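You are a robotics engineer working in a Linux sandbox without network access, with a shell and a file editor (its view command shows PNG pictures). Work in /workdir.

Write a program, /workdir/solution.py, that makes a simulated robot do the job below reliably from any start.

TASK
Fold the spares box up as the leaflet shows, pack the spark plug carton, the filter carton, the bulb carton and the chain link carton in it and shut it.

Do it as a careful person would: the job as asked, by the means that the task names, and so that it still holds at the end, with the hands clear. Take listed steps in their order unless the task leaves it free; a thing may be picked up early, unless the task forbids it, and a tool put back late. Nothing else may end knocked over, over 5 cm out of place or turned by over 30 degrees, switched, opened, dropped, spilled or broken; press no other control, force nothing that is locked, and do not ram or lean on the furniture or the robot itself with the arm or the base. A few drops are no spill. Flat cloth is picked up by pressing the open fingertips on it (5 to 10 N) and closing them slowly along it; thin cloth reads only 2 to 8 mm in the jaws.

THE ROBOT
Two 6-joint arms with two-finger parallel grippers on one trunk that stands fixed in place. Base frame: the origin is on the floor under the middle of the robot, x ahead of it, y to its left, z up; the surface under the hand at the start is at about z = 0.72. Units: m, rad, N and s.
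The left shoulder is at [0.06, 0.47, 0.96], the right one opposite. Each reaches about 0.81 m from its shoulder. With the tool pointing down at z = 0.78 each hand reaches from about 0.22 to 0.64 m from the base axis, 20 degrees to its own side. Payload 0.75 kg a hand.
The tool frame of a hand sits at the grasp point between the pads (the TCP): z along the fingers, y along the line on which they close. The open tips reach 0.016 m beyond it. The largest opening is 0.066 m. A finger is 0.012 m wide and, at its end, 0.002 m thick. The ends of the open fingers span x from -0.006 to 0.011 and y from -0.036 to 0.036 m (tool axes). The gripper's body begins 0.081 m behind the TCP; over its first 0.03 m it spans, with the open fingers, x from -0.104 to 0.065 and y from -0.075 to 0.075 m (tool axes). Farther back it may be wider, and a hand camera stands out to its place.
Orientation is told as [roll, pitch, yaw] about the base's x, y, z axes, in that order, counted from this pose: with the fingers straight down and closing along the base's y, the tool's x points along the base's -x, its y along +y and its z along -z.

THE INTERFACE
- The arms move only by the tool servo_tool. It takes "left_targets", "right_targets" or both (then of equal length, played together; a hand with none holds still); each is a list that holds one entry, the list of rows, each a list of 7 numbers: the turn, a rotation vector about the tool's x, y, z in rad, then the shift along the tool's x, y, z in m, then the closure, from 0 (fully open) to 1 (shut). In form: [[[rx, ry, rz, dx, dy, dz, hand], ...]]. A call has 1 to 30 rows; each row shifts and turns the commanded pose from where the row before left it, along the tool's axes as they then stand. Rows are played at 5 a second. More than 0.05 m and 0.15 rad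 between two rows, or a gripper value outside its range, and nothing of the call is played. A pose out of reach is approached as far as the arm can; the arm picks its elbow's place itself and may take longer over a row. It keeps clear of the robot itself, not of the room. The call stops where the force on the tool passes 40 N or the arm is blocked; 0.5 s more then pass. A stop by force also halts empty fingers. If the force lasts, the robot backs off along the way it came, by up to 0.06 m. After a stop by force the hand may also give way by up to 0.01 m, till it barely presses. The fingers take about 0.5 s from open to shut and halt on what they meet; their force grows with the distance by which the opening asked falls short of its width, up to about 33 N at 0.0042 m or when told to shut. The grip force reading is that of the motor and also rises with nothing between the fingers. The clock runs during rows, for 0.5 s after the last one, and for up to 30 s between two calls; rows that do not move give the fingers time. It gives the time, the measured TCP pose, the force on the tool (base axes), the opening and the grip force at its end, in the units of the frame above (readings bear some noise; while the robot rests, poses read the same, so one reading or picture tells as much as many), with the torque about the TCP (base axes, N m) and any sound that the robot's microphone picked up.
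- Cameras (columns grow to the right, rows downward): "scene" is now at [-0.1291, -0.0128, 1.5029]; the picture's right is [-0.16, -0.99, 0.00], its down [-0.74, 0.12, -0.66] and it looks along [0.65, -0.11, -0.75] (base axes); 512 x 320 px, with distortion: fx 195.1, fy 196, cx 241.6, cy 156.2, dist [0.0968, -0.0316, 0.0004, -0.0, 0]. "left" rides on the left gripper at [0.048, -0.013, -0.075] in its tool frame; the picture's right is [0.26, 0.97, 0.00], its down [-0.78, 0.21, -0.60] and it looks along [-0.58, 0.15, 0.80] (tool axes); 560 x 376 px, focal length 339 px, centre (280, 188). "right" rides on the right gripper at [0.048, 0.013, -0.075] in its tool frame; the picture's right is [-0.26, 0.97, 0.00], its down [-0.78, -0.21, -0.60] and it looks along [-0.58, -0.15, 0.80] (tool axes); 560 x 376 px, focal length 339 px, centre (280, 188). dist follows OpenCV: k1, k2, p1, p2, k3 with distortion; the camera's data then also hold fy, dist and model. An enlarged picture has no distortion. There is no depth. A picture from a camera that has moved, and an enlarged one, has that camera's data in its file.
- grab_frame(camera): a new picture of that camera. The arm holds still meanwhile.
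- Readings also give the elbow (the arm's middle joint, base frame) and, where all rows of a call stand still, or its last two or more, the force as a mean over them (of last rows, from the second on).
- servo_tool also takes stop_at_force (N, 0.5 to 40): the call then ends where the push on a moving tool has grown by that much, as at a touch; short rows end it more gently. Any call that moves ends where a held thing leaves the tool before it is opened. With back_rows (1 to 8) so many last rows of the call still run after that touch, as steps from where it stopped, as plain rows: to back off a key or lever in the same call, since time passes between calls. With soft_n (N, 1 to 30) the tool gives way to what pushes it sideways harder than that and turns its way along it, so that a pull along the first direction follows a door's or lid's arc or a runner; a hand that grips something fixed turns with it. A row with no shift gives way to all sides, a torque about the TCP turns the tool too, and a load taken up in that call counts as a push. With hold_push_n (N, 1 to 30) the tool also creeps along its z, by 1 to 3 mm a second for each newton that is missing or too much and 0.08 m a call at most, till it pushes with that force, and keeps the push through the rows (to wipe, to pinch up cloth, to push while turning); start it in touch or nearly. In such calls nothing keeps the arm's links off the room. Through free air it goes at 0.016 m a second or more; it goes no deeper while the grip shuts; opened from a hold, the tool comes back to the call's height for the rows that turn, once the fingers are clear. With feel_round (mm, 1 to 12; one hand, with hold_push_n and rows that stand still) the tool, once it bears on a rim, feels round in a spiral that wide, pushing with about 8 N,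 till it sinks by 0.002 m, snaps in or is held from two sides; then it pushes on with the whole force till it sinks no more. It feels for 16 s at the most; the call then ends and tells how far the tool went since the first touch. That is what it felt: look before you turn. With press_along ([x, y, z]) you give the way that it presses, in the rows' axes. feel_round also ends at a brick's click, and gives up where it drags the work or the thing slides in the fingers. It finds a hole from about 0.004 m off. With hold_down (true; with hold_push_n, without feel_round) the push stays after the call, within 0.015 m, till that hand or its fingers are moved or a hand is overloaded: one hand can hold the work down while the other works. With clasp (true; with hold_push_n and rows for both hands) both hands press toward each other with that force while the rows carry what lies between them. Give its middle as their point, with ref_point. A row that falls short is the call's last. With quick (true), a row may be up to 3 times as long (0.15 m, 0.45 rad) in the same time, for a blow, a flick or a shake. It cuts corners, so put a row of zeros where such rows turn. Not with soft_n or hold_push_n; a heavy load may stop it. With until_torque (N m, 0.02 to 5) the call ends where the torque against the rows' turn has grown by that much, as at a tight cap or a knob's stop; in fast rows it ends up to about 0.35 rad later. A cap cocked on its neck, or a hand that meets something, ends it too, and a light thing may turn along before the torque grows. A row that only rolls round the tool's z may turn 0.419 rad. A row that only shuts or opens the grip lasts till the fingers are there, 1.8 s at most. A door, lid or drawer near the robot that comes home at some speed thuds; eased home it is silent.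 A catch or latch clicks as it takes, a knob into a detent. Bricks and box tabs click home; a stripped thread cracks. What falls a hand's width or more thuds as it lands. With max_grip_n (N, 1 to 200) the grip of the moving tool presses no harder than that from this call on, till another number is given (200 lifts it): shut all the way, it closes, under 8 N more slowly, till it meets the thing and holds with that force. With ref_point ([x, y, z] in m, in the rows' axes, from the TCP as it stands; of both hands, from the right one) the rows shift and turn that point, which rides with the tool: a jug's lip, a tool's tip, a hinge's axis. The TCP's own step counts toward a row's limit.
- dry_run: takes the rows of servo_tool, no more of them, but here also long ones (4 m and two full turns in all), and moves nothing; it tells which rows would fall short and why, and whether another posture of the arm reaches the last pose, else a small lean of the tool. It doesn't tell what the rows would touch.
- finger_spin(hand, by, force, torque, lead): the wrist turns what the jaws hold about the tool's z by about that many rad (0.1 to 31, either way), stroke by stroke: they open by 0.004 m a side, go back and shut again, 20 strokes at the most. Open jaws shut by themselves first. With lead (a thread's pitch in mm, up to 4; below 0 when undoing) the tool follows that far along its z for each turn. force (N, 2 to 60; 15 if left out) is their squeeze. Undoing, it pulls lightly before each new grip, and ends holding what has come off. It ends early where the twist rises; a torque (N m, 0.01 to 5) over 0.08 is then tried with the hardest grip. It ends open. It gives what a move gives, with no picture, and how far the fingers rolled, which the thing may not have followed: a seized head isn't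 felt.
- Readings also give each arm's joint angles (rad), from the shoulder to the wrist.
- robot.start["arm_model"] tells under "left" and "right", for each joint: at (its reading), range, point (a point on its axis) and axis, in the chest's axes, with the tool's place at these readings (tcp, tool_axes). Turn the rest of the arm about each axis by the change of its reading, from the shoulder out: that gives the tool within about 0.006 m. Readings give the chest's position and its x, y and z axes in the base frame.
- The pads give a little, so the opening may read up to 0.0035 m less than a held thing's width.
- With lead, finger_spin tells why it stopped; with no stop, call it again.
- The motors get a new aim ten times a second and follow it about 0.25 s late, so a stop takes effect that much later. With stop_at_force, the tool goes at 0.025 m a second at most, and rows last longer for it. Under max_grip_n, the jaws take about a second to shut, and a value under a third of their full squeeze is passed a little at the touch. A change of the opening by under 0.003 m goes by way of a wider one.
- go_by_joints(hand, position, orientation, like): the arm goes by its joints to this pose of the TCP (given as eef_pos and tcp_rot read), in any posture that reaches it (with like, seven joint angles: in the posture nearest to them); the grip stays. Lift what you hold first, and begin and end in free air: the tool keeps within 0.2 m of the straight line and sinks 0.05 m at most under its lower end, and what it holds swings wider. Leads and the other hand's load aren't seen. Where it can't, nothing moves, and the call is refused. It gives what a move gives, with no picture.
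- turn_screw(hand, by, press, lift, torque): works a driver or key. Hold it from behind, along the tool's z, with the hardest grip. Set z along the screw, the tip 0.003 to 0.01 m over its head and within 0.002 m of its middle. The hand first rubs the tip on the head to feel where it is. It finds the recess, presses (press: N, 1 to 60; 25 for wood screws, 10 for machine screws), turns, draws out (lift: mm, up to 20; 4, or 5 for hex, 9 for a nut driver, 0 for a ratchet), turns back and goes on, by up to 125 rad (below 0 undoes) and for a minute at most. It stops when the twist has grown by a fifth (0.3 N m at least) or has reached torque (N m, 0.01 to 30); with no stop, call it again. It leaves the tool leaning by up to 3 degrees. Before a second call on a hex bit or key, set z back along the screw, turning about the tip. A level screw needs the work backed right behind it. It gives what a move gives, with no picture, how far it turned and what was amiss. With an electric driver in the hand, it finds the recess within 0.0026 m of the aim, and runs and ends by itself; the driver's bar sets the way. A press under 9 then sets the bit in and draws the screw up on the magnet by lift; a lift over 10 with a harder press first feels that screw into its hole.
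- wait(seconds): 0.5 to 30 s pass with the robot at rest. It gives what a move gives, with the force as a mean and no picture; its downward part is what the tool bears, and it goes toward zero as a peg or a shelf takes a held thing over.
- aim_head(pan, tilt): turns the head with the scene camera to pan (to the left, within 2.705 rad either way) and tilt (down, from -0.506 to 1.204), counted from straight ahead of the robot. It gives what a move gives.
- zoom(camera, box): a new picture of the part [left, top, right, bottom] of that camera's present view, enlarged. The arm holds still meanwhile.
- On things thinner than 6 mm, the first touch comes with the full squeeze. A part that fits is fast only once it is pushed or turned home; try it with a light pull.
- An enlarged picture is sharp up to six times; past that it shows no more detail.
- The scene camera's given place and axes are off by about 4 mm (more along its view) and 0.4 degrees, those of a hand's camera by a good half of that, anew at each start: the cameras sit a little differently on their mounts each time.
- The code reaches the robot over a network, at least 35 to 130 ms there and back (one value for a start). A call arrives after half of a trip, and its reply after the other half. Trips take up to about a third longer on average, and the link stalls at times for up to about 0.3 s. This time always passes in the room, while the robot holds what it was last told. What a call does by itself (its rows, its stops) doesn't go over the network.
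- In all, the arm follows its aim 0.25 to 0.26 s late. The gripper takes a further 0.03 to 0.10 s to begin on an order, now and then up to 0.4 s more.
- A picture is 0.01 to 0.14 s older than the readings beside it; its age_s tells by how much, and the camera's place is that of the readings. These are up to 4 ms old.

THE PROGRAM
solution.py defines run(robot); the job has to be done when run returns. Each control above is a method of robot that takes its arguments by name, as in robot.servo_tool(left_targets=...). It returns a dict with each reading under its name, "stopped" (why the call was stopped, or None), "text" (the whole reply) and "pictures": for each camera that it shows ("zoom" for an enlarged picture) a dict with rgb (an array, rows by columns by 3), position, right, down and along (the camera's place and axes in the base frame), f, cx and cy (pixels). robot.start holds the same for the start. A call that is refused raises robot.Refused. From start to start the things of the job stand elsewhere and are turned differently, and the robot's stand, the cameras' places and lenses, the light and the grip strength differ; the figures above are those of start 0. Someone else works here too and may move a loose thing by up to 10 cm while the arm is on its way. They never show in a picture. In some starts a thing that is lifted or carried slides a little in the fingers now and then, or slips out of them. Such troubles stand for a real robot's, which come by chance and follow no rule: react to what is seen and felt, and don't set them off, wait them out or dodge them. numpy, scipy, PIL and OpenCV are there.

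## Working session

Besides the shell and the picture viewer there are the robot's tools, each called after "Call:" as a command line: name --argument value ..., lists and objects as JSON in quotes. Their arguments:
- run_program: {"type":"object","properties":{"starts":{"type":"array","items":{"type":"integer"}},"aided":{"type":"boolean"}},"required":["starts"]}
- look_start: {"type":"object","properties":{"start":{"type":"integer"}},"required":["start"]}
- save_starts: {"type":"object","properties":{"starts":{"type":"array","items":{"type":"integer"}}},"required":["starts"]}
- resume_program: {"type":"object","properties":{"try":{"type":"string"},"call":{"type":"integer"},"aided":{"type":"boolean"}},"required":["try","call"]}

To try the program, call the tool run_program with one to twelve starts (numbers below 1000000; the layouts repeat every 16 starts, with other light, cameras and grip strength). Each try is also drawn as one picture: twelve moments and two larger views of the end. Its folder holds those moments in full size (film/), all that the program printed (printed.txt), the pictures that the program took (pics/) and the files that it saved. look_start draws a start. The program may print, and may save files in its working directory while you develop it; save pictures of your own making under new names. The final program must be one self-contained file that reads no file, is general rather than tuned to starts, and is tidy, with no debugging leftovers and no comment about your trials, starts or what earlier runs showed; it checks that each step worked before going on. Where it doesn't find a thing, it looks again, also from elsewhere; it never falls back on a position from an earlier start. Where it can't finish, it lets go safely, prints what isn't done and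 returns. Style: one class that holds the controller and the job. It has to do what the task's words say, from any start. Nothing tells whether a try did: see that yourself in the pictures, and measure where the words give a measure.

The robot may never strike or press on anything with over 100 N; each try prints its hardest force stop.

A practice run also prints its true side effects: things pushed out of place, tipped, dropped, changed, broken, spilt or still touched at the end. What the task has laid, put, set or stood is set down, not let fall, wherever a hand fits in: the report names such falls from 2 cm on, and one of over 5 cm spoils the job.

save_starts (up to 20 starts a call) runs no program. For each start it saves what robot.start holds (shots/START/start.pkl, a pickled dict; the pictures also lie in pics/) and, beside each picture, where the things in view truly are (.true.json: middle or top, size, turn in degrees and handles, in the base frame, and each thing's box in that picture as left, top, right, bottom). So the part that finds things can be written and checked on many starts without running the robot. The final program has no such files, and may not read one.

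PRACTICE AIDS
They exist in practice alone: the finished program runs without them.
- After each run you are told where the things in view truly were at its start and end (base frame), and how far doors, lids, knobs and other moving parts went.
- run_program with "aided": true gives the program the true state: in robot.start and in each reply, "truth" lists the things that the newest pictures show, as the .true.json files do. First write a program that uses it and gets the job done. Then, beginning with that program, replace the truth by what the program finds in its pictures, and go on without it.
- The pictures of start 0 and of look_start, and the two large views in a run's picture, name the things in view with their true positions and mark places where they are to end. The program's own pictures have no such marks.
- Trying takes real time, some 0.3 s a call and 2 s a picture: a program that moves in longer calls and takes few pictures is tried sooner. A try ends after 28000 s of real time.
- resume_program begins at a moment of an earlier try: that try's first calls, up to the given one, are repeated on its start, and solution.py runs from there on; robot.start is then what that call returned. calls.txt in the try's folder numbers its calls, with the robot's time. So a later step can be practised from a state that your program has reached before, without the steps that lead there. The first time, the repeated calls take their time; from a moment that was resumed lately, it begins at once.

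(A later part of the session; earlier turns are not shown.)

```bash
cd /workdir && cat src/g_pack.py src/dev.py src/exp.py src/state.py
```

```text
    def is_packed(self, name):
        """Whether a carton lies flat in the box, clear of the wings, the tuck and the places still to be filled."""
        carton, frame = self.cartons[name], box_frame(self.estimate)
        outline = seen_from(frame, carry(carton.frame, carton.size * grid(*[np.linspace(-0.5, 0.5, 7)] * 2, [1])))
        if block_gap(outline, [-73, -46, 0], [73, 68, 37]).max() > 0:
            return False
        return all(block_gap(outline[:, :2] - slot, -half, half).min() > 2 for other, (size, _, slot) in CARTONS.items()
                   for half in [np.array(size[1::-1]) / 2] if other not in self.inside())

    def finger_room(self, arm, name, goals):
        """How much room a hand has for goals at a carton, as they are and flipped."""
        rooms = self.ease(arm, goals, np.eye(4)[None], CARTONS)[0]
        for flip in np.flatnonzero(rooms > 0):
            cloud = np.vstack([hand_cloud(goal) for goal in placed(np.eye(4), goals, flip)[:0:-1]])
            x, y, z = seen_from(box_frame(self.estimate), cloud).T
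            outside = np.maximum(np.abs(x) - 86.6, np.abs(y) - 67.5)
            walls = np.maximum(outside * np.sign(outside[0]) - 2, z - 51)
            rooms[flip] = min(rooms[flip], 9 + 3 * min(walls.min(), self.clearance(cloud, [name]), z.min() + 1))
        return rooms

    def carrying(self, name, arms=ARMS):
        """The best arm and goals for taking a carton and for putting it in its place, and its width in the jaws."""
        carton, best = self.cartons[name], (-np.inf, None)
        slot = box_frame(self.estimate) @ shifted(*CARTONS[name][2], CARD + 0.5)

        def down_to(tip, opening):
            return [Goal(shifted(0, 0, 72) @ tip, opening), Goal(tip, opening)]

        for arm, crosswise, pitch, share in product(arms, (0, 1), (-32, -25, -15, 0, 15, 25, 32), (-1, 0, 1)):
            length, width = carton.size[[crosswise, 1 - crosswise]]
            if width > 46:
                continue
            point = np.array([share * min(length / 2 - 10, 22), 0, max(carton.size[2] - 11, 8)])
            frame = carton.frame @ pose([0, 0, 0], about([0, 0, 1], 90 * crosswise))
            takes = [(down_to(frame @ pose(point - [0, 0, abs(roll) / 6], about([1, 0, 0], roll) @ hand_axes(90, 0, pitch)), width + slack),
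                      0.5 * abs(roll) + 0.2 * (20 - slack)) for roll in (0, -11, 11, -22, 22) for slack in (20, 10)]
            puts = [(down_to(slot @ pose([aside, 0, 0], about([0, 0, 1], yaw)) @ pose(point, hand_axes(90, 0, pitch)), width + 6),
                     abs(aside)) for yaw in (90, -90) for aside in (0, -3, 3)]
            for flip, ends in enumerate(zip(*[self.easiest(arm, name, options) for options in (takes, puts)])):
                merit = sum(end[0] for end in ends) - 0.1 * abs(pitch) - 3 * abs(share) - 2 * crosswise
                if merit > best[0]:
                    best = merit, (arm, *[placed(np.eye(4), end[1], flip) for end in ends], width)
        return best[1]

    def easiest(self, arm, name, options):
        """Of options, each of goals and a cost: the best one's merit and goals, as they are and flipped."""
        rooms = np.array([self.finger_room(arm, name, goals) for goals, _ in options])
        merits = np.where(rooms > 0, np.minimum(rooms, 20) - [[cost] for _, cost in options], -np.inf)
        return [(merit.max(), options[merit.argmax()][0]) for merit in merits.T]

    def close_look(self, arm, name):
        """Find a carton again with the hand that is to take it; False if it is gone."""
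        for _ in range(3):
            way, before = self.carrying(name, [arm]), self.cartons[name].frame
            base, posture = before[2, 3] - BENCH_Z, solve_arm(arm, way[1][0].pose) if way else self.aim[arm]
            views = self.glance(arm, carry(before, [0, 0, 15]), 125, posture)
            if not (views or way):
                break
            if not views and self.travel(arm, Goal(way[1][0].pose)):
                views = [self.hand_view(arm)]
            carton = self.fit_carton(name, views, before, (300, 300), {min(base, CARD), base})
            if not carton:
                return False
            self.cartons[name] = carton
            if np.linalg.norm((carton.frame - before)[:3, 3]) < 12:
                break
        return True

    def slide(self, arm, name):
        """Draw a carton that the jaws cannot get at to where there is more room, by its far edge or else by its top."""
        carton, frame, options = self.cartons[name], box_frame(self.estimate), []
        top = carry(carton.frame, [0, 0, carton.size[2]])
        if name in self.inside():
            shift, spots = (carry(frame, [*CARTONS[name][2], 0]) - top) * [1, 1, 0], [top]
        else:
            ways = np.array([(*arc(angle, reach), 0) for angle in range(0, 360, 90) for reach in (45, 90)])
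            paths = top + (ways @ carton.frame[:3, :3].T)[:, None] * [[0.5], [1]]
            room = np.min([self.footing(paths) - 15, self.clearance(paths, [name]), body_gap(paths) - 60,
                           cKDTree(carry(frame, self.box_points())).query(paths)[0].min(1)], 0)
            far = np.maximum(np.linalg.norm(paths[:, 1] - SHOULDER[arm], axis=1), 620)
            best = np.argmax(np.minimum(room, 65) - far / 2 - 100 * (room < 25))
            shift = paths[best, 1] - top
            spots = [top - carton.frame[:3, :3] @ (unit(ways[best]) * (carton.size / 2 + 7)) - [0, 0, 4], top]
        for (cost, spot), aside, lean in product(enumerate(spots), range(-180, 180, 15), (10, 25, 40, 46)):
            axes = hand_axes(bearing(shift) + aside + 90, bearing(shift) + aside, lean)
            goals = [touch(spot + share * shift + [0, 0, up + 5 * sin(lean)], axes, 16, 0, press) for share, up, press in
                     ((0, 70, 0), (0, -1, 0), (0, -1, 10), (1, -1, 12), (1, 70, 0))]
            if spot is top or lean * cos(aside) > 20:
                options.append((goals, 15 * cost + lean / 10 + abs(aside) / 45))
        flip, (merit, goals) = max(enumerate(self.easiest(arm, name, options)), key=lambda end: end[1][0])
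        goals = placed(np.eye(4), goals, flip)
        if merit > -np.inf and self.travel(arm, goals[0]) and not self.go(arm, *goals[1:], speed=50):
            self.rise(arm)

    def fetch(self, arm, name):
        """Take a carton and set it in the box; if the box is gone or something is in the way, set it back."""
        if not self.close_look(arm, name):
            return
        way = self.tries[name] % 4 < 3 and self.carrying(name, [arm])
        if not way:
            return self.slide(arm, name)
        _, take, put, width = way

        def bring(move, goal, **options):
            return move(arm, goal._replace(opening=0), **options) and self.opening(arm) > 10

        if not (self.travel(arm, take[0]) and self.go(arm, take[1], speed=90) and bring(self.go, take[1], rest=4)
                and abs(self.opening(arm) - width) < 6):
            return self.rise(arm, max(width, self.opening(arm)) + 8)
        above = take[0]
        self.fallen.add(name)
        for spot in (put, take):
            if bring(self.go, above, speed=90) and bring(self.travel, spot[0]):
                above = spot[0]
                if (spot is take or self.box_stays()) and bring(self.go, spot[1], speed=70, rest=1) and self.lag(arm)[2] < 12:
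                    self.fallen.remove(name)
                    break
        self.go(arm, self.goal[arm]._replace(opening=above.opening), rest=2)
        self.go(arm, above, speed=90)

    def pack(self):
        """Go on until a look shows all cartons lying in the box, and the box stands where it can be shut."""
        for _ in range(30):
            self.go_home('left')
            views = self.look()
            self.go_home('right')
            self.find_cartons(views)
            left_out = [name for name in CARTONS if not self.is_packed(name) or name in self.fallen and self.carrying(name)]
            if not left_out and self.room_for(self.shutting_task(), self.estimate[None, PLACE])[0] > 0:
                return
            left_out.sort(key=lambda name: (self.tries[name], np.linalg.norm(self.cartons[name].frame[:2, 3] - self.estimate[:2])))
            here, tasks = self.estimate[None, PLACE], self.packing_tasks(left_out)
            way = left_out and self.carrying(left_out[0])
            if way:
                self.fetch(way[0], left_out[0])
            elif left_out and self.room_for(tasks[0], here)[0] > 7:
                self.fetch('left' if self.cartons[left_out[0]].frame[1, 3] > 0 else 'right', left_out[0])
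            else:
                self.make_room([stage for stage in (tasks, [self.shutting_task()]) if stage])
            self.tries.update(left_out[:1])
        raise Trouble(f'not in the box: {", ".join(left_out)}' if left_out else 'there is no room to shut the lid')

    def is_shut(self):
        """Whether the lid lies level and hides the cartons. Its print is as red as the bulb's carton."""
        views = [self.box_view(), self.hand_view('right')]
        return (self.angle('back') > 82 and self.angle('back') + self.angle('lid') > 175
                and not any(self.fit_in_box(name, views) for name in CARTONS if name != 'bulb'))

    def shut(self):
        for _ in range(6):
            self.attempt([[self.shutting_task()]])
            if self.is_shut():
                return
        raise Trouble('the lid does not stay shut')

    def run(self):
        steps = [('finding the things', self.survey), ('folding the box', self.fold_box),
                 ('packing the cartons', self.pack), ('shutting the box', self.shut)]
        try:
            while steps:
                steps[0][1]()
                del steps[0]
            print('The box is folded, packed and shut.')
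        except (Trouble, self.robot.Refused) as trouble:
            print(f'Not done: {", ".join(name for name, _ in steps)} ({trouble}).')
        for arm in ARMS:
            with suppress(self.robot.Refused):
                if self.tip(arm)[2, 3] < BENCH_Z + 100:
                    self.rise(arm)
                self.go_home(arm)


import pickle,traceback
np.set_printoptions(precision=1, suppress=True, linewidth=200)
SN={1:'right ',-1:'left '}
TN={n:'spares box '+({'front':'front wall','rim':'wall top','inner':'inner wall','back':'back wall','lid':'lid','tuck':'lid flap'}[n] if isinstance(n,str) else SN[n[1]]+n[0].replace('wing','lid wing')) for n in HINGE}
def short(n): return n[:3] if isinstance(n,str) else ''.join(w[0] for w in n[0].split())+'+-'[n[1]<0]
class Spy:
    def __init__(s, robot): s.r=robot; s.start=robot.start; s.Refused=robot.Refused; s.truth={}; s.new={}; s.when={}; s.n=0; s.note(robot.start)
    def note(s,r):
        if r.get('pictures'): s.new={t['name']:t for t in r.get('truth',[])}; s.truth.update(s.new); s.when.update(dict.fromkeys(s.new,s.n))
    def __getattr__(s,k):
        def f(**a):
            r=getattr(s.r,k)(**a); s.n+=1; s.note(r); return r
        return f
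class Dev(BoxPacker):
    SPOIL=staticmethod(lambda r:int(r['left_eef_pos'][0]*1e4)%4); slid=0; ROLL=True; MAXFAIL=7; pries=0; TRUE=False; PEEK=('shut the lid','push the inner wall over'); loud=False
    def __init__(s, robot):
        s.calls=[]; s.views=[]; s.looks=[]; s.marks={}; s.tag=''; s.mock=type(robot).__name__=='Mock'; s.lines=[]; s.ws=[]; s.fails=[]
        super().__init__(Spy(robot))
    def say(s,*a,show=False):
        l='%d t%.0f '%(s.robot.n,s.reply['t'])+' '.join(map(str,a)); s.lines.append(l)
        if show or s.mock: print(l)
    def servo(s,arm,rows):
        super().servo(arm,rows); r=s.reply
        s.calls.append(dict(tag=s.tag,n=s.robot.n,arms=[arm],r={k:v for k,v in r.items() if k not in('pictures','truth')},sent=dict(s.sent),aim=dict(s.aim),trend=dict(s.trend),goal={k:tuple(g) for k,g in s.goal.items()}))
        snd=[l for l in r['text'].split('\n') if 'heard' in l]
        if snd: s.say('   SOUND',snd,show='click' not in snd[0])
        if r['stopped']: s.say('   STOP',r['stopped'][11:60])
    def go(s,arm,*g,**k):
        n=s.robot.n; ok=super().go(arm,*g,**k)
        if n==s.robot.n: s.say('UNREACHABLE Error',s.tag,arm,g[-1].pose[:3,3],k,show=True)
        if k.get('rest',0)>=3 or k.get('speed')==60: s.ws.append(round(s.opening(arm),1))
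        if s.loud and not s.mock: s.show(arm)
        if s.tag in s.PEEK and k.get('speed')!=240 and not s.mock:
            s.scene_view(carry(box_frame(s.estimate),[0,0,50]),380); t=s.true(s.robot.n); s.say('   peek',seen_from(box_frame(s.estimate),np.r_[t[:2],0])[:2],s.angles(np.where(abs(t-s.estimate[:17])>2.5,t,0)))
        return ok
    def show(s,a):
        B=box_frame(s.estimate)[:3,:3]; g=s.goal[a]; T=s.tip(a)
        s.say('   ',a[0],'err',B.T@(T-g.pose)[:3,3],'rot',np.degrees(B.T@g.pose[:3,:3]@step_between(g.pose,T)[0]),'F',B.T@s.reply[a+'_ft_force'],'w %.1f g %.0f'%(s.opening(a),s.reply[a+'_gripper_force']))
    def view(s,camera,picture):
        v=super().view(camera,picture)
        s.views.append(dict(tag=s.tag,n=s.robot.n,view=tuple(v._replace(rgb=v.rgb.astype('uint8'))),truth=s.robot.new,est=s.estimate.copy(),w={a:s.opening(a) for a in ARMS})); return v
    def true(s,since):
        e=np.full(17,np.nan); T={k:t for k,t in s.robot.truth.items() if s.robot.when[k]>=since}; b=T.get('spares box')
        if b: e[:3]=np.r_[1000*np.array(b['centre'][:2]),b['yaw']]+getattr(s,'t0',0); e[2]=(e[2]-s.estimate[2]+180)%360-180+s.estimate[2]
        for n,i in HINGE.items(): e[i]=T.get(TN[n],{'now':np.nan})['now']
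        return e
    def angles(s,e): return ' '.join('%s%.0f'%(short(n),e[i]) for n,i in HINGE.items() if abs(e[i])>.5)
    def match_blank(s,*a):
        r=super().match_blank(*a)
        if a[2]>100: s.say('blank %.2f'%r[0],r[1])
        return r
    def calibrate(s,V):
        if s.mock: return True
        ok=super().calibrate(V); s.t0=0; s.t0=np.nan_to_num(s.estimate[:3]-s.true(0)[:3])
        s.say('cal',ok,s.t0,show=True); return ok
    def pack(s):
        s.say('folded, clicks',s.clicks,show=True); s.tag='pack'; super().pack()
    def measure(s,views,other,hinges):
        if s.mock: s.estimate=vars(s).pop('force',s.estimate); s.say(s.tag,s.estimate[:3]); return 999
        prior=s.estimate.copy(); t=s.true(s.robot.n-len(views)+1); q=super().measure(views,other,hinges)
        s.looks.append(dict(tag=s.tag,n=s.robot.n,views=list(range(len(s.views)-len(views),len(s.views))),prior=prior,other=other,true=t,hinges=list(hinges),got=s.estimate.copy()))
        d=np.nan_to_num(s.estimate[:17]-t); d[5]+=d[4]; d[4]=0; e=np.where(np.isnan(t),s.estimate[:17],t); gross=abs(d[:3]).max()>7 or abs(d[3:]).max()>20 and e[7]<80
        s.say(s.tag,s.ws,e[:3].round(),'moved',(e-prior[:17])[:3].round(),s.angles(np.where(abs(e-getattr(s,'last',e*0)[:17])>2.5,e,0)),'| q%.0f'%q,d[:3].round(),s.angles(np.where(abs(d)>5,d,0)),show=gross); s.ws=[]; s.last=e
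        if s.TRUE and gross: s.estimate[:17]=e
        s.mark(); return q
    def seek_box(s):
        super().seek_box(); s.say('SEEK',(s.estimate-np.r_[s.true(s.robot.n),s.estimate[17:]])[:3],show=True)
    def box_stays(s):
        ok=super().box_stays()
        if not ok: s.say('BOX MOVED',s.true(s.robot.n)[:3]-s.estimate[:3],show=True)
        return ok
    def attempt(s,stages):
        s.tag=stages[0][0].name
        if max(s.tries.values(),default=0)>13: raise Trouble('dev loop')
        return super().attempt(stages)
    def make_room(s,stages):
        s.tag='move'; return super().make_room(stages)
    def perform(s,strokes):
        if s.tag=='shut the lid' and s.pries<1 and s.SPOIL(s.robot.start):
            s.pries+=1; k=strokes[:-4]; s.say('TEST SPOILED SHUT',show=True)
            super().perform(k+[strokes[-4]._replace(hold=10),strokes[-4]._replace(goals=strokes[-4].retreat),strokes[-2]]); return False
        if s.tag=='fold the inner wall over' and s.ROLL and s.tries[s.tag]==1:
            k=(4,6)[int(s.robot.start['left_eef_pos'][1]*1e4)%2]; s.say('TEST SPOILED ROLL',k,show=True); super().perform(strokes[:k]); s.rise('right',OPEN)
            if s.mock: s.force=folded(s.estimate,dict(front=52,rim=40,inner=40))
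            return False
        ok=super().perform(strokes)
        if not ok:
            s.say('FAILED',s.tag,s.ws,show=s.tag!='raise a side'); s.fails.append(s.tag)
            if s.fails.count(s.tag)>=s.MAXFAIL: s.look(); raise Trouble('dev stop')
        return ok
    def fetch(s,arm,name):
        s.tag=name; s.mark(); s.fails.append(name)
        if s.fails.count(name)>s.MAXFAIL: raise Trouble('dev stop')
        if not s.slid and not s.mock and s.SPOIL(s.robot.start)%2: s.slid=1; return s.slide(arm,name)
        return super().fetch(arm,name)
    def slide(s,arm,name):
        s.tag=name; a=s.robot.truth[name+' carton']
        super().slide(arm,name)
        if s.mock: return s.say('Error SLIDE',name)
        want=s.goal[arm].pose[:2,3]-s.cartons[name].frame[:2,3]; s.go_home(arm); s.scene_view(s.cartons[name].frame[:3,3],400); b=s.robot.truth[name+' carton']; s.say('SLIDE',name,want,1000*(np.array(b['centre'])-a['centre']),b['yaw']-a['yaw'],show=True)
    def fit_carton(s,name,*a):
        c=super().fit_carton(name,*a); t=s.robot.truth.get(name+' carton')
        if c and t and s.robot.when[name+' carton']>=s.robot.n-2:
            e=carry(c.frame,[0,0,c.size[2]/2])-1000*np.array(t['centre'])-np.r_[s.t0[:2],0]; y=(bearing(c.frame[:,0])-t['yaw']+90)%180-90
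            if abs(e).max()>9 or abs(y)>12 or name==s.tag: s.say('   ',name,'err',e,'%.0f'%y,c.size,'in box',seen_from(box_frame(s.estimate),c.frame[:3,3]))
        return c
    def mark(s):
        d={k:v for k,v in vars(s).items() if k not in('robot','reply','calls','views','marks','looks','lines','mock','fails','PEEK','loud','MAXFAIL','TRUE')}; d['goal']={k:tuple(g) for k,g in s.goal.items()}; d['cartons']={k:tuple(g) for k,g in s.cartons.items()}
        d['scene']=dict(s.scene,rgb=np.zeros((320,512,0))); s.marks[s.robot.n]=pickle.dumps((d,s.robot.truth,s.robot.when,s.robot.n,{k:v for k,v in s.reply.items() if k not in('pictures','truth')}))
    def restore(s,b):
        d,s.robot.truth,s.robot.when,s.robot.n,s.reply=pickle.loads(b); d['goal']={k:Goal(*g) for k,g in d['goal'].items()}; d['cartons']={k:Carton(*g) for k,g in d['cartons'].items()}; [d.pop(k,0) for k in ('PEEK','loud')]; vars(s).update(d)
    def save(s):
        pickle.dump(dict(marks=s.marks,calls=s.calls,views=s.views,looks=s.looks,est=s.estimate),open('log.pkl','wb')); open('log.txt','w').write('\n'.join(s.lines)+'\n')
def run(robot):
    x=Dev(robot)
    if STATE: x.restore(__import__('base64').b64decode(STATE))
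    try: experiment(x)
    except Trouble as e: x.say('Trouble',e,show=True)
    except Exception: x.say(traceback.format_exc()[-700:],show=True)
    finally: x.save()
def experiment(x):
    if STATE: x.survey=int
    x.run()
STATE=None
```

```bash
cd /workdir && sed -n 226,266p src/c_vision.py; ls runs | tail -12; ls runs/$(ls runs | tail -1); which black ruff pyflakes flake8 autopep8 yapf; python -c "import pyflakes" ; python --version
```

```text
                   for part in (on_box, ~on_box))
        return np.float32((on - off) / (on + off + 1e-4))[bins]

    def measure(self, views, other, doubtful):
        """Find the box's place and folds, starting from the estimate or another. Doubtful folds may have any angle."""
        sights, guesses = [(view, self.edge_fields(view)) for view in views], np.unique([self.estimate, other], axis=0)
        fixed = SHUT_FRONT if self.front_is_shut() and 'front' not in doubtful else {}
        groups = [group for group in FOLD_GROUPS if group[0] not in fixed
                  and (group[0] in doubtful or guesses[:, HINGE[group[0]]].any())]

        def fit(estimate, coarse=False):
            return self.scorer(sights, estimate, coarse)(estimate[None, PLACE])[0]

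        def score(estimate, coarse=False):
            covered = sum(card.ravel() @ self.silhouette(view, estimate).ravel() for view, card in zip(views, cards))
            return fit(estimate, coarse) + 0.025 * covered - 0.1 * np.minimum(np.abs(estimate - guesses).min(0), 30)[3:].sum()

        def refolded(estimate, group, steps, coarse=False):
            ways = np.array([FOLDS[name] for name in group])
            trials = estimate + grid(*[steps] * len(group)) @ ways
            angles, (front, rim, inner) = trials[:, ways.any(0)], trials[:, 3:6].T
            possible = ((angles > -3) & (angles < 115)).all(1) & ((front > 80) | (rim + inner < 115))
            return sorted([estimate, *trials[possible]], key=lambda trial: -score(trial, coarse))

        best = max((self.located(sights, guess, 110) for guess in guesses), key=fit)
        cards = [self.card_likeness(view, best) for view in views]
        for group in groups:
            if group[0] in doubtful:
                starts = [best] + refolded(best, group, np.arange(-240, 240, 4 * len(group)), True)[:5]
                best = self.located(sights, max((refolded(start, group, np.arange(-4, 5, 2))[0] for start in starts), key=score))
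        for steps in (np.arange(-12, 13, 3), np.arange(-2, 3)):
            for group in groups:
                best = refolded(best, group, steps)[0]
            best = self.located(sights, best)
        self.estimate = best
        if self.front_is_shut():
            self.estimate = folded(best, SHUT_FRONT)
        return fit(best)

    def box_view(self, focus=None):
        """A scene picture of the box, shifted toward a point in its frame."""
063_start72
063_start73
063_start74
063_start75
064_start76
064_start77
064_start78
064_start79
064_start80
064_start81
064_start83
064_start86
calls.txt
film
film.png
log.pkl
log.txt
pics
printed.txt
solution.py
Python 3.13.15which: no black in (/usr/local/sbin:/usr/local/bin:/usr/sbin:/usr/bin:/sbin:/bin)
which: no ruff in (/usr/local/sbin:/usr/local/bin:/usr/sbin:/usr/bin:/sbin:/bin)
which: no pyflakes in (/usr/local/sbin:/usr/local/bin:/usr/sbin:/usr/bin:/sbin:/bin)
which: no flake8 in (/usr/local/sbin:/usr/local/bin:/usr/sbin:/usr/bin:/sbin:/bin)
which: no autopep8 in (/usr/local/sbin:/usr/local/bin:/usr/sbin:/usr/bin:/sbin:/bin)
which: no yapf in (/usr/local/sbin:/usr/local/bin:/usr/sbin:/usr/bin:/sbin:/bin)
Traceback (most recent call last):
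  File "<string>", line 1, in <module>
    import pyflakes
ModuleNotFoundError: No module named 'pyflakes'
```

```bash
cd /workdir && cat tools/mock.py; cat tools/all.sh; cat tools/sh.sh; cat tools/ed.py; awk 'length>120' src/lib.py | wc -l
```

```text
"""Kinematic stand-in for the robot: checks reach and row sizes of solution.py offline."""
import sys,runpy,json,glob,pickle,io,contextlib,os; sys.path.insert(0,'src')
from lib import *
class Mock:
    class Refused(Exception): pass
    def __init__(s,n):
        s.start=pickle.load(open(f'shots/{n}/start.pkl','rb')); b=BoxPacker(s); s.T={a:b.read_tcp(a) for a in ARMS}; s.g={a:0 for a in ARMS}
        tr={}
        for f in glob.glob(f'shots/{n}/pics/*.true.json'):
            for t in json.load(open(f))['things']: tr[t['name']]=t
        s.tr=tr; s.truth=list(tr.values()); s.start['truth']=s.truth; s.t=0; s.qs={a:[b.read_joints(a)] for a in ARMS}
    def rep(s):
        r=dict(s.start,text='',pictures={},t=s.t)
        for a in ARMS:
            q=s.qs[a][-1]; q=q+sag(a,q+sag(a,q)); T=tcp_pose(a,q); q=q*([-1,1,1,-1,1,-1] if a=='left' else 1)
            r[a+'_eef_pos']=T[:3,3]/1000; r[a+'_tcp_rot']=Rotation.from_matrix(T[:3,:3]@hand_axes(90)).as_euler('xyz'); r[a+'_opening']=max(.002,(1-s.g[a])*.066); r[a+'_mean force']=r[a+'_ft_force']=[0,0,0]
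            r[a+'_joint angles']=np.insert(q,2,0)
        return r
    def add(s,a):
        q=solve_arm(a,s.T[a]@pose(TIP,np.eye(3)))
        s.qs[a].append(q)
    def go_by_joints(s,hand,position,orientation):
        s.T[hand]=pose(1000*np.array(position),Rotation.from_euler('xyz',orientation).as_matrix()@hand_axes(90)); s.add(hand); return s.rep()
    def servo_tool(s,**k):
        for a in ARMS:
            R=k.get(a+'_targets',[[]])[0]; assert len(R)<=30
            for r in R:
                assert np.linalg.norm(r[:3])<=.15 and np.linalg.norm(r[3:6])<=.05 and 0<=r[6]<=1,r
                s.T[a]=s.T[a]@pose(1000*np.array(r[3:6]),turn(r[:3])); s.g[a]=r[6]; s.add(a)
        s.t+=.5+.2*max(len(k.get(a+'_targets',[[]])[0]) for a in ARMS)
        return s.rep()
    def wait(s,**k): return s.rep()
    dry_run=aim_head=wait
    def grab_frame(s,camera,**k): return dict(pictures={camera:s.start['pictures'][camera],'zoom':s.start['pictures'][camera]},truth=s.truth)
    zoom=grab_frame
if __name__=='__main__':
    sys.path.insert(0,'tools'); from rooms import furnish
    g=runpy.run_path('solution.py'); D=g['Dev']; time.sleep=lambda t:setattr(m,'t',m.t+t)
    class W(float): __lt__=__gt__=lambda s,o:True; __sub__=lambda s,o:0
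    def fb(s): s.scene=m.start['pictures']['scene']; furnish(s,m,N); return 1
    def fetch(s,arm,name,f=D.fetch):
        _,take,put,w=s.carrying(name,[arm]); c=s.cartons[name]; f(s,arm,name); s.say('  ',arm,name,'w',w,'lean',np.degrees(np.arcsin(-put[1].pose[:3,2]@box_frame(s.estimate)[:3,1])).round(),'roll',np.degrees(np.arcsin(take[1].pose[2,1])).round(),s.finger_room(arm,name,take)[0].round(),s.finger_room(arm,name,put)[0].round())
        F=put[1].pose@np.linalg.inv(take[1].pose)@c.frame; s.cartons[name]=c._replace(frame=standing([*carry(F,[0,0,10])[:2],bearing(F[:,0])]))
    D.find_blank=D.find_room=fb; D.find_cartons=D.save=lambda *a:0; D.opening=lambda s,a:W(5); D.fit_carton=lambda s,name,*a:s.cartons[name]; D.fetch=fetch; D.is_shut=lambda s:s.angle('lid')>80; D.box_stays=lambda *a:True
    for N in map(int,sys.argv[1].split(',')):
        m=Mock(N); o=io.StringIO(); t0=time.time()
        if g['STATE']:
            d=pickle.loads(__import__('base64').b64decode(g['STATE'])); m.T=dict(d[0]['sent']); m.qs={a:[d[0]['aim'][a]] for a in ARMS}; m.truth=list(d[1].values())
        with contextlib.redirect_stdout(o): g['run'](m)
        o=o.getvalue()
        print(o if len(sys.argv)>2 else ' '.join(dict.fromkeys(re.sub(r'\.\d? *',' ',l[l.index('['):]) for l in o.split('\n') if ' move [' in l))+('\n'+o[-250:] if 'Error' in o or 'Trouble' in o or 'Not done' in o else ''))
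        print('layout',N,'t %.0f cpu %.0f'%(m.t,time.time()-t0))
cd /workdir; export OMP_NUM_THREADS=1 OPENBLAS_NUM_THREADS=1; (python tools/mock.py ${1:-0,1,2,3,4,5,6,7} > tmp/o1 2>&1 &  python tools/mock.py ${2:-8,9,10,11,12,13,14,15} > tmp/o2 2>&1; wait); cat tmp/o1 tmp/o2 | tr -s ' ' | grep -v '^ ' | sed 's/\[ */(/g; s/ *\]/)/g' | cut -c1-300 | paste - -
#!/bin/bash
# sh.sh RUN starts... : one line per shut attempt (box y, back, lid, tuck at each peek)
r=$1; shift
for s in $@; do echo -n "$s: "; grep -E "peek|shut the lid|press the lid|SPOIL" runs/${r}_start$s/log.txt | sed -E 's/^[0-9]+ t[0-9]+ +//; s/peek \[ *[-0-9.]+ +([-0-9]+)[^]]*\]/\1/; s/(rim|inn|be[+-]|w[+-]|s[+-]|fe[+-])-?[0-9]+ ?//g; s/shut the lid \[[^]]*\].*moved \[[^]]*\]/=>/; s/\| q.*/@/; s/bac/b/g; s/lid([0-9])/l\1/g; s/tuc/t/g; s/ +/ /g; s/ $//' | tr '\n' '|' | tr '@' '\n'; echo; done
def sub(p,*pairs):
    s=open(p).read()
    for a,b in pairs:
        assert s.count(a)==1,(p,a,s.count(a)); s=s.replace(a,b)
    open(p,'w').write(s)
def between(p,a,b,new):
    s=open(p).read(); i=s.index(a); j=s.index(b,i) if b else len(s); open(p,'w').write(s[:i]+new+s[j:])
53
```

View /workdir/runs/064_start86/film.png

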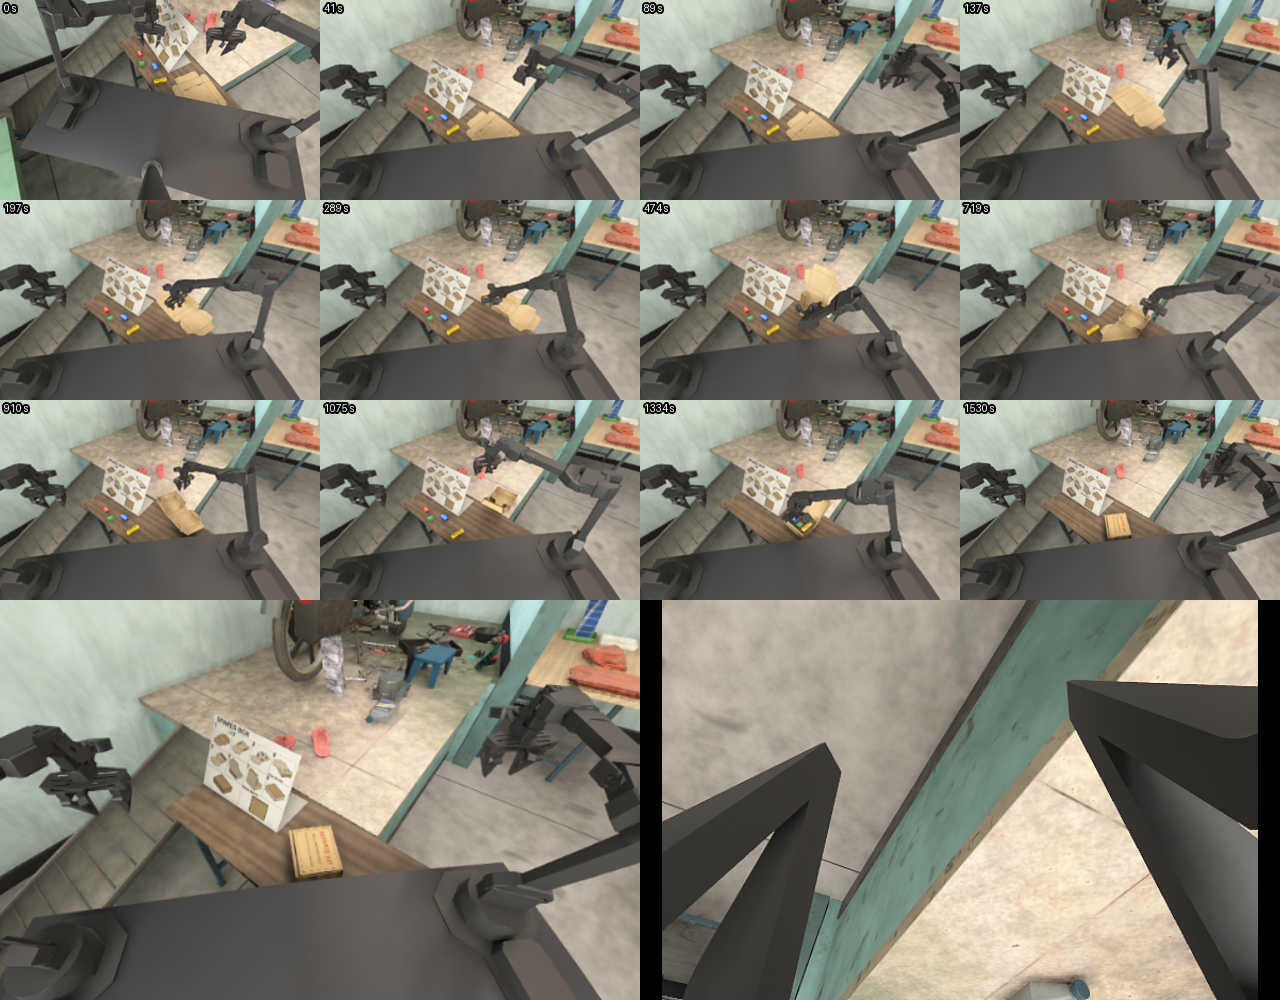

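```bash
cd /workdir; awk 'length>120 {print FILENAME":"FNR": "length}' src/[a-h]_*.py | tr '\n' ' '
```

```text
src/a_geom.py:50: 128 src/a_geom.py:206: 124 src/a_geom.py:208: 129 src/a_geom.py:209: 131 src/c_vision.py:93: 124 src/c_vision.py:146: 122 src/c_vision.py:159: 124 src/c_vision.py:172: 126 src/c_vision.py:180: 123 src/c_vision.py:188: 121 src/c_vision.py:190: 127 src/c_vision.py:223: 127 src/c_vision.py:225: 130 src/c_vision.py:241: 126 src/c_vision.py:255: 129 src/c_vision.py:275: 125 src/c_vision.py:307: 125 src/d_plan.py:38: 131 src/d_plan.py:78: 122 src/d_plan.py:79: 122 src/d_plan.py:85: 129 src/d_plan.py:94: 129 src/d_plan.py:112: 133 src/e_moves.py:5: 128 src/e_moves.py:10: 121 src/e_moves.py:22: 125 src/e_moves.py:25: 133 src/e_moves.py:40: 132 src/e_moves.py:44: 123 src/e_moves.py:58: 126 src/e_moves.py:60: 121 src/e_moves.py:82: 122 src/e_moves.py:116: 128 src/e_moves.py:128: 121 src/e_moves.py:139: 126 src/e_moves.py:145: 128 src/e_moves.py:166: 121 src/f_job.py:22: 126 src/f_job.py:24: 124 src/f_job.py:74: 122 src/f_job.py:97: 124 src/f_job.py:162: 122 src/f_job.py:168: 140 src/f_job.py:170: 128 src/f_job.py:195: 122 src/f_job.py:203: 128 src/f_job.py:220: 128 src/g_pack.py:35: 140 src/g_pack.py:37: 130 src/g_pack.py:86: 121 src/g_pack.py:115: 126 src/g_pack.py:128: 124 src/g_pack.py:131: 131 
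```

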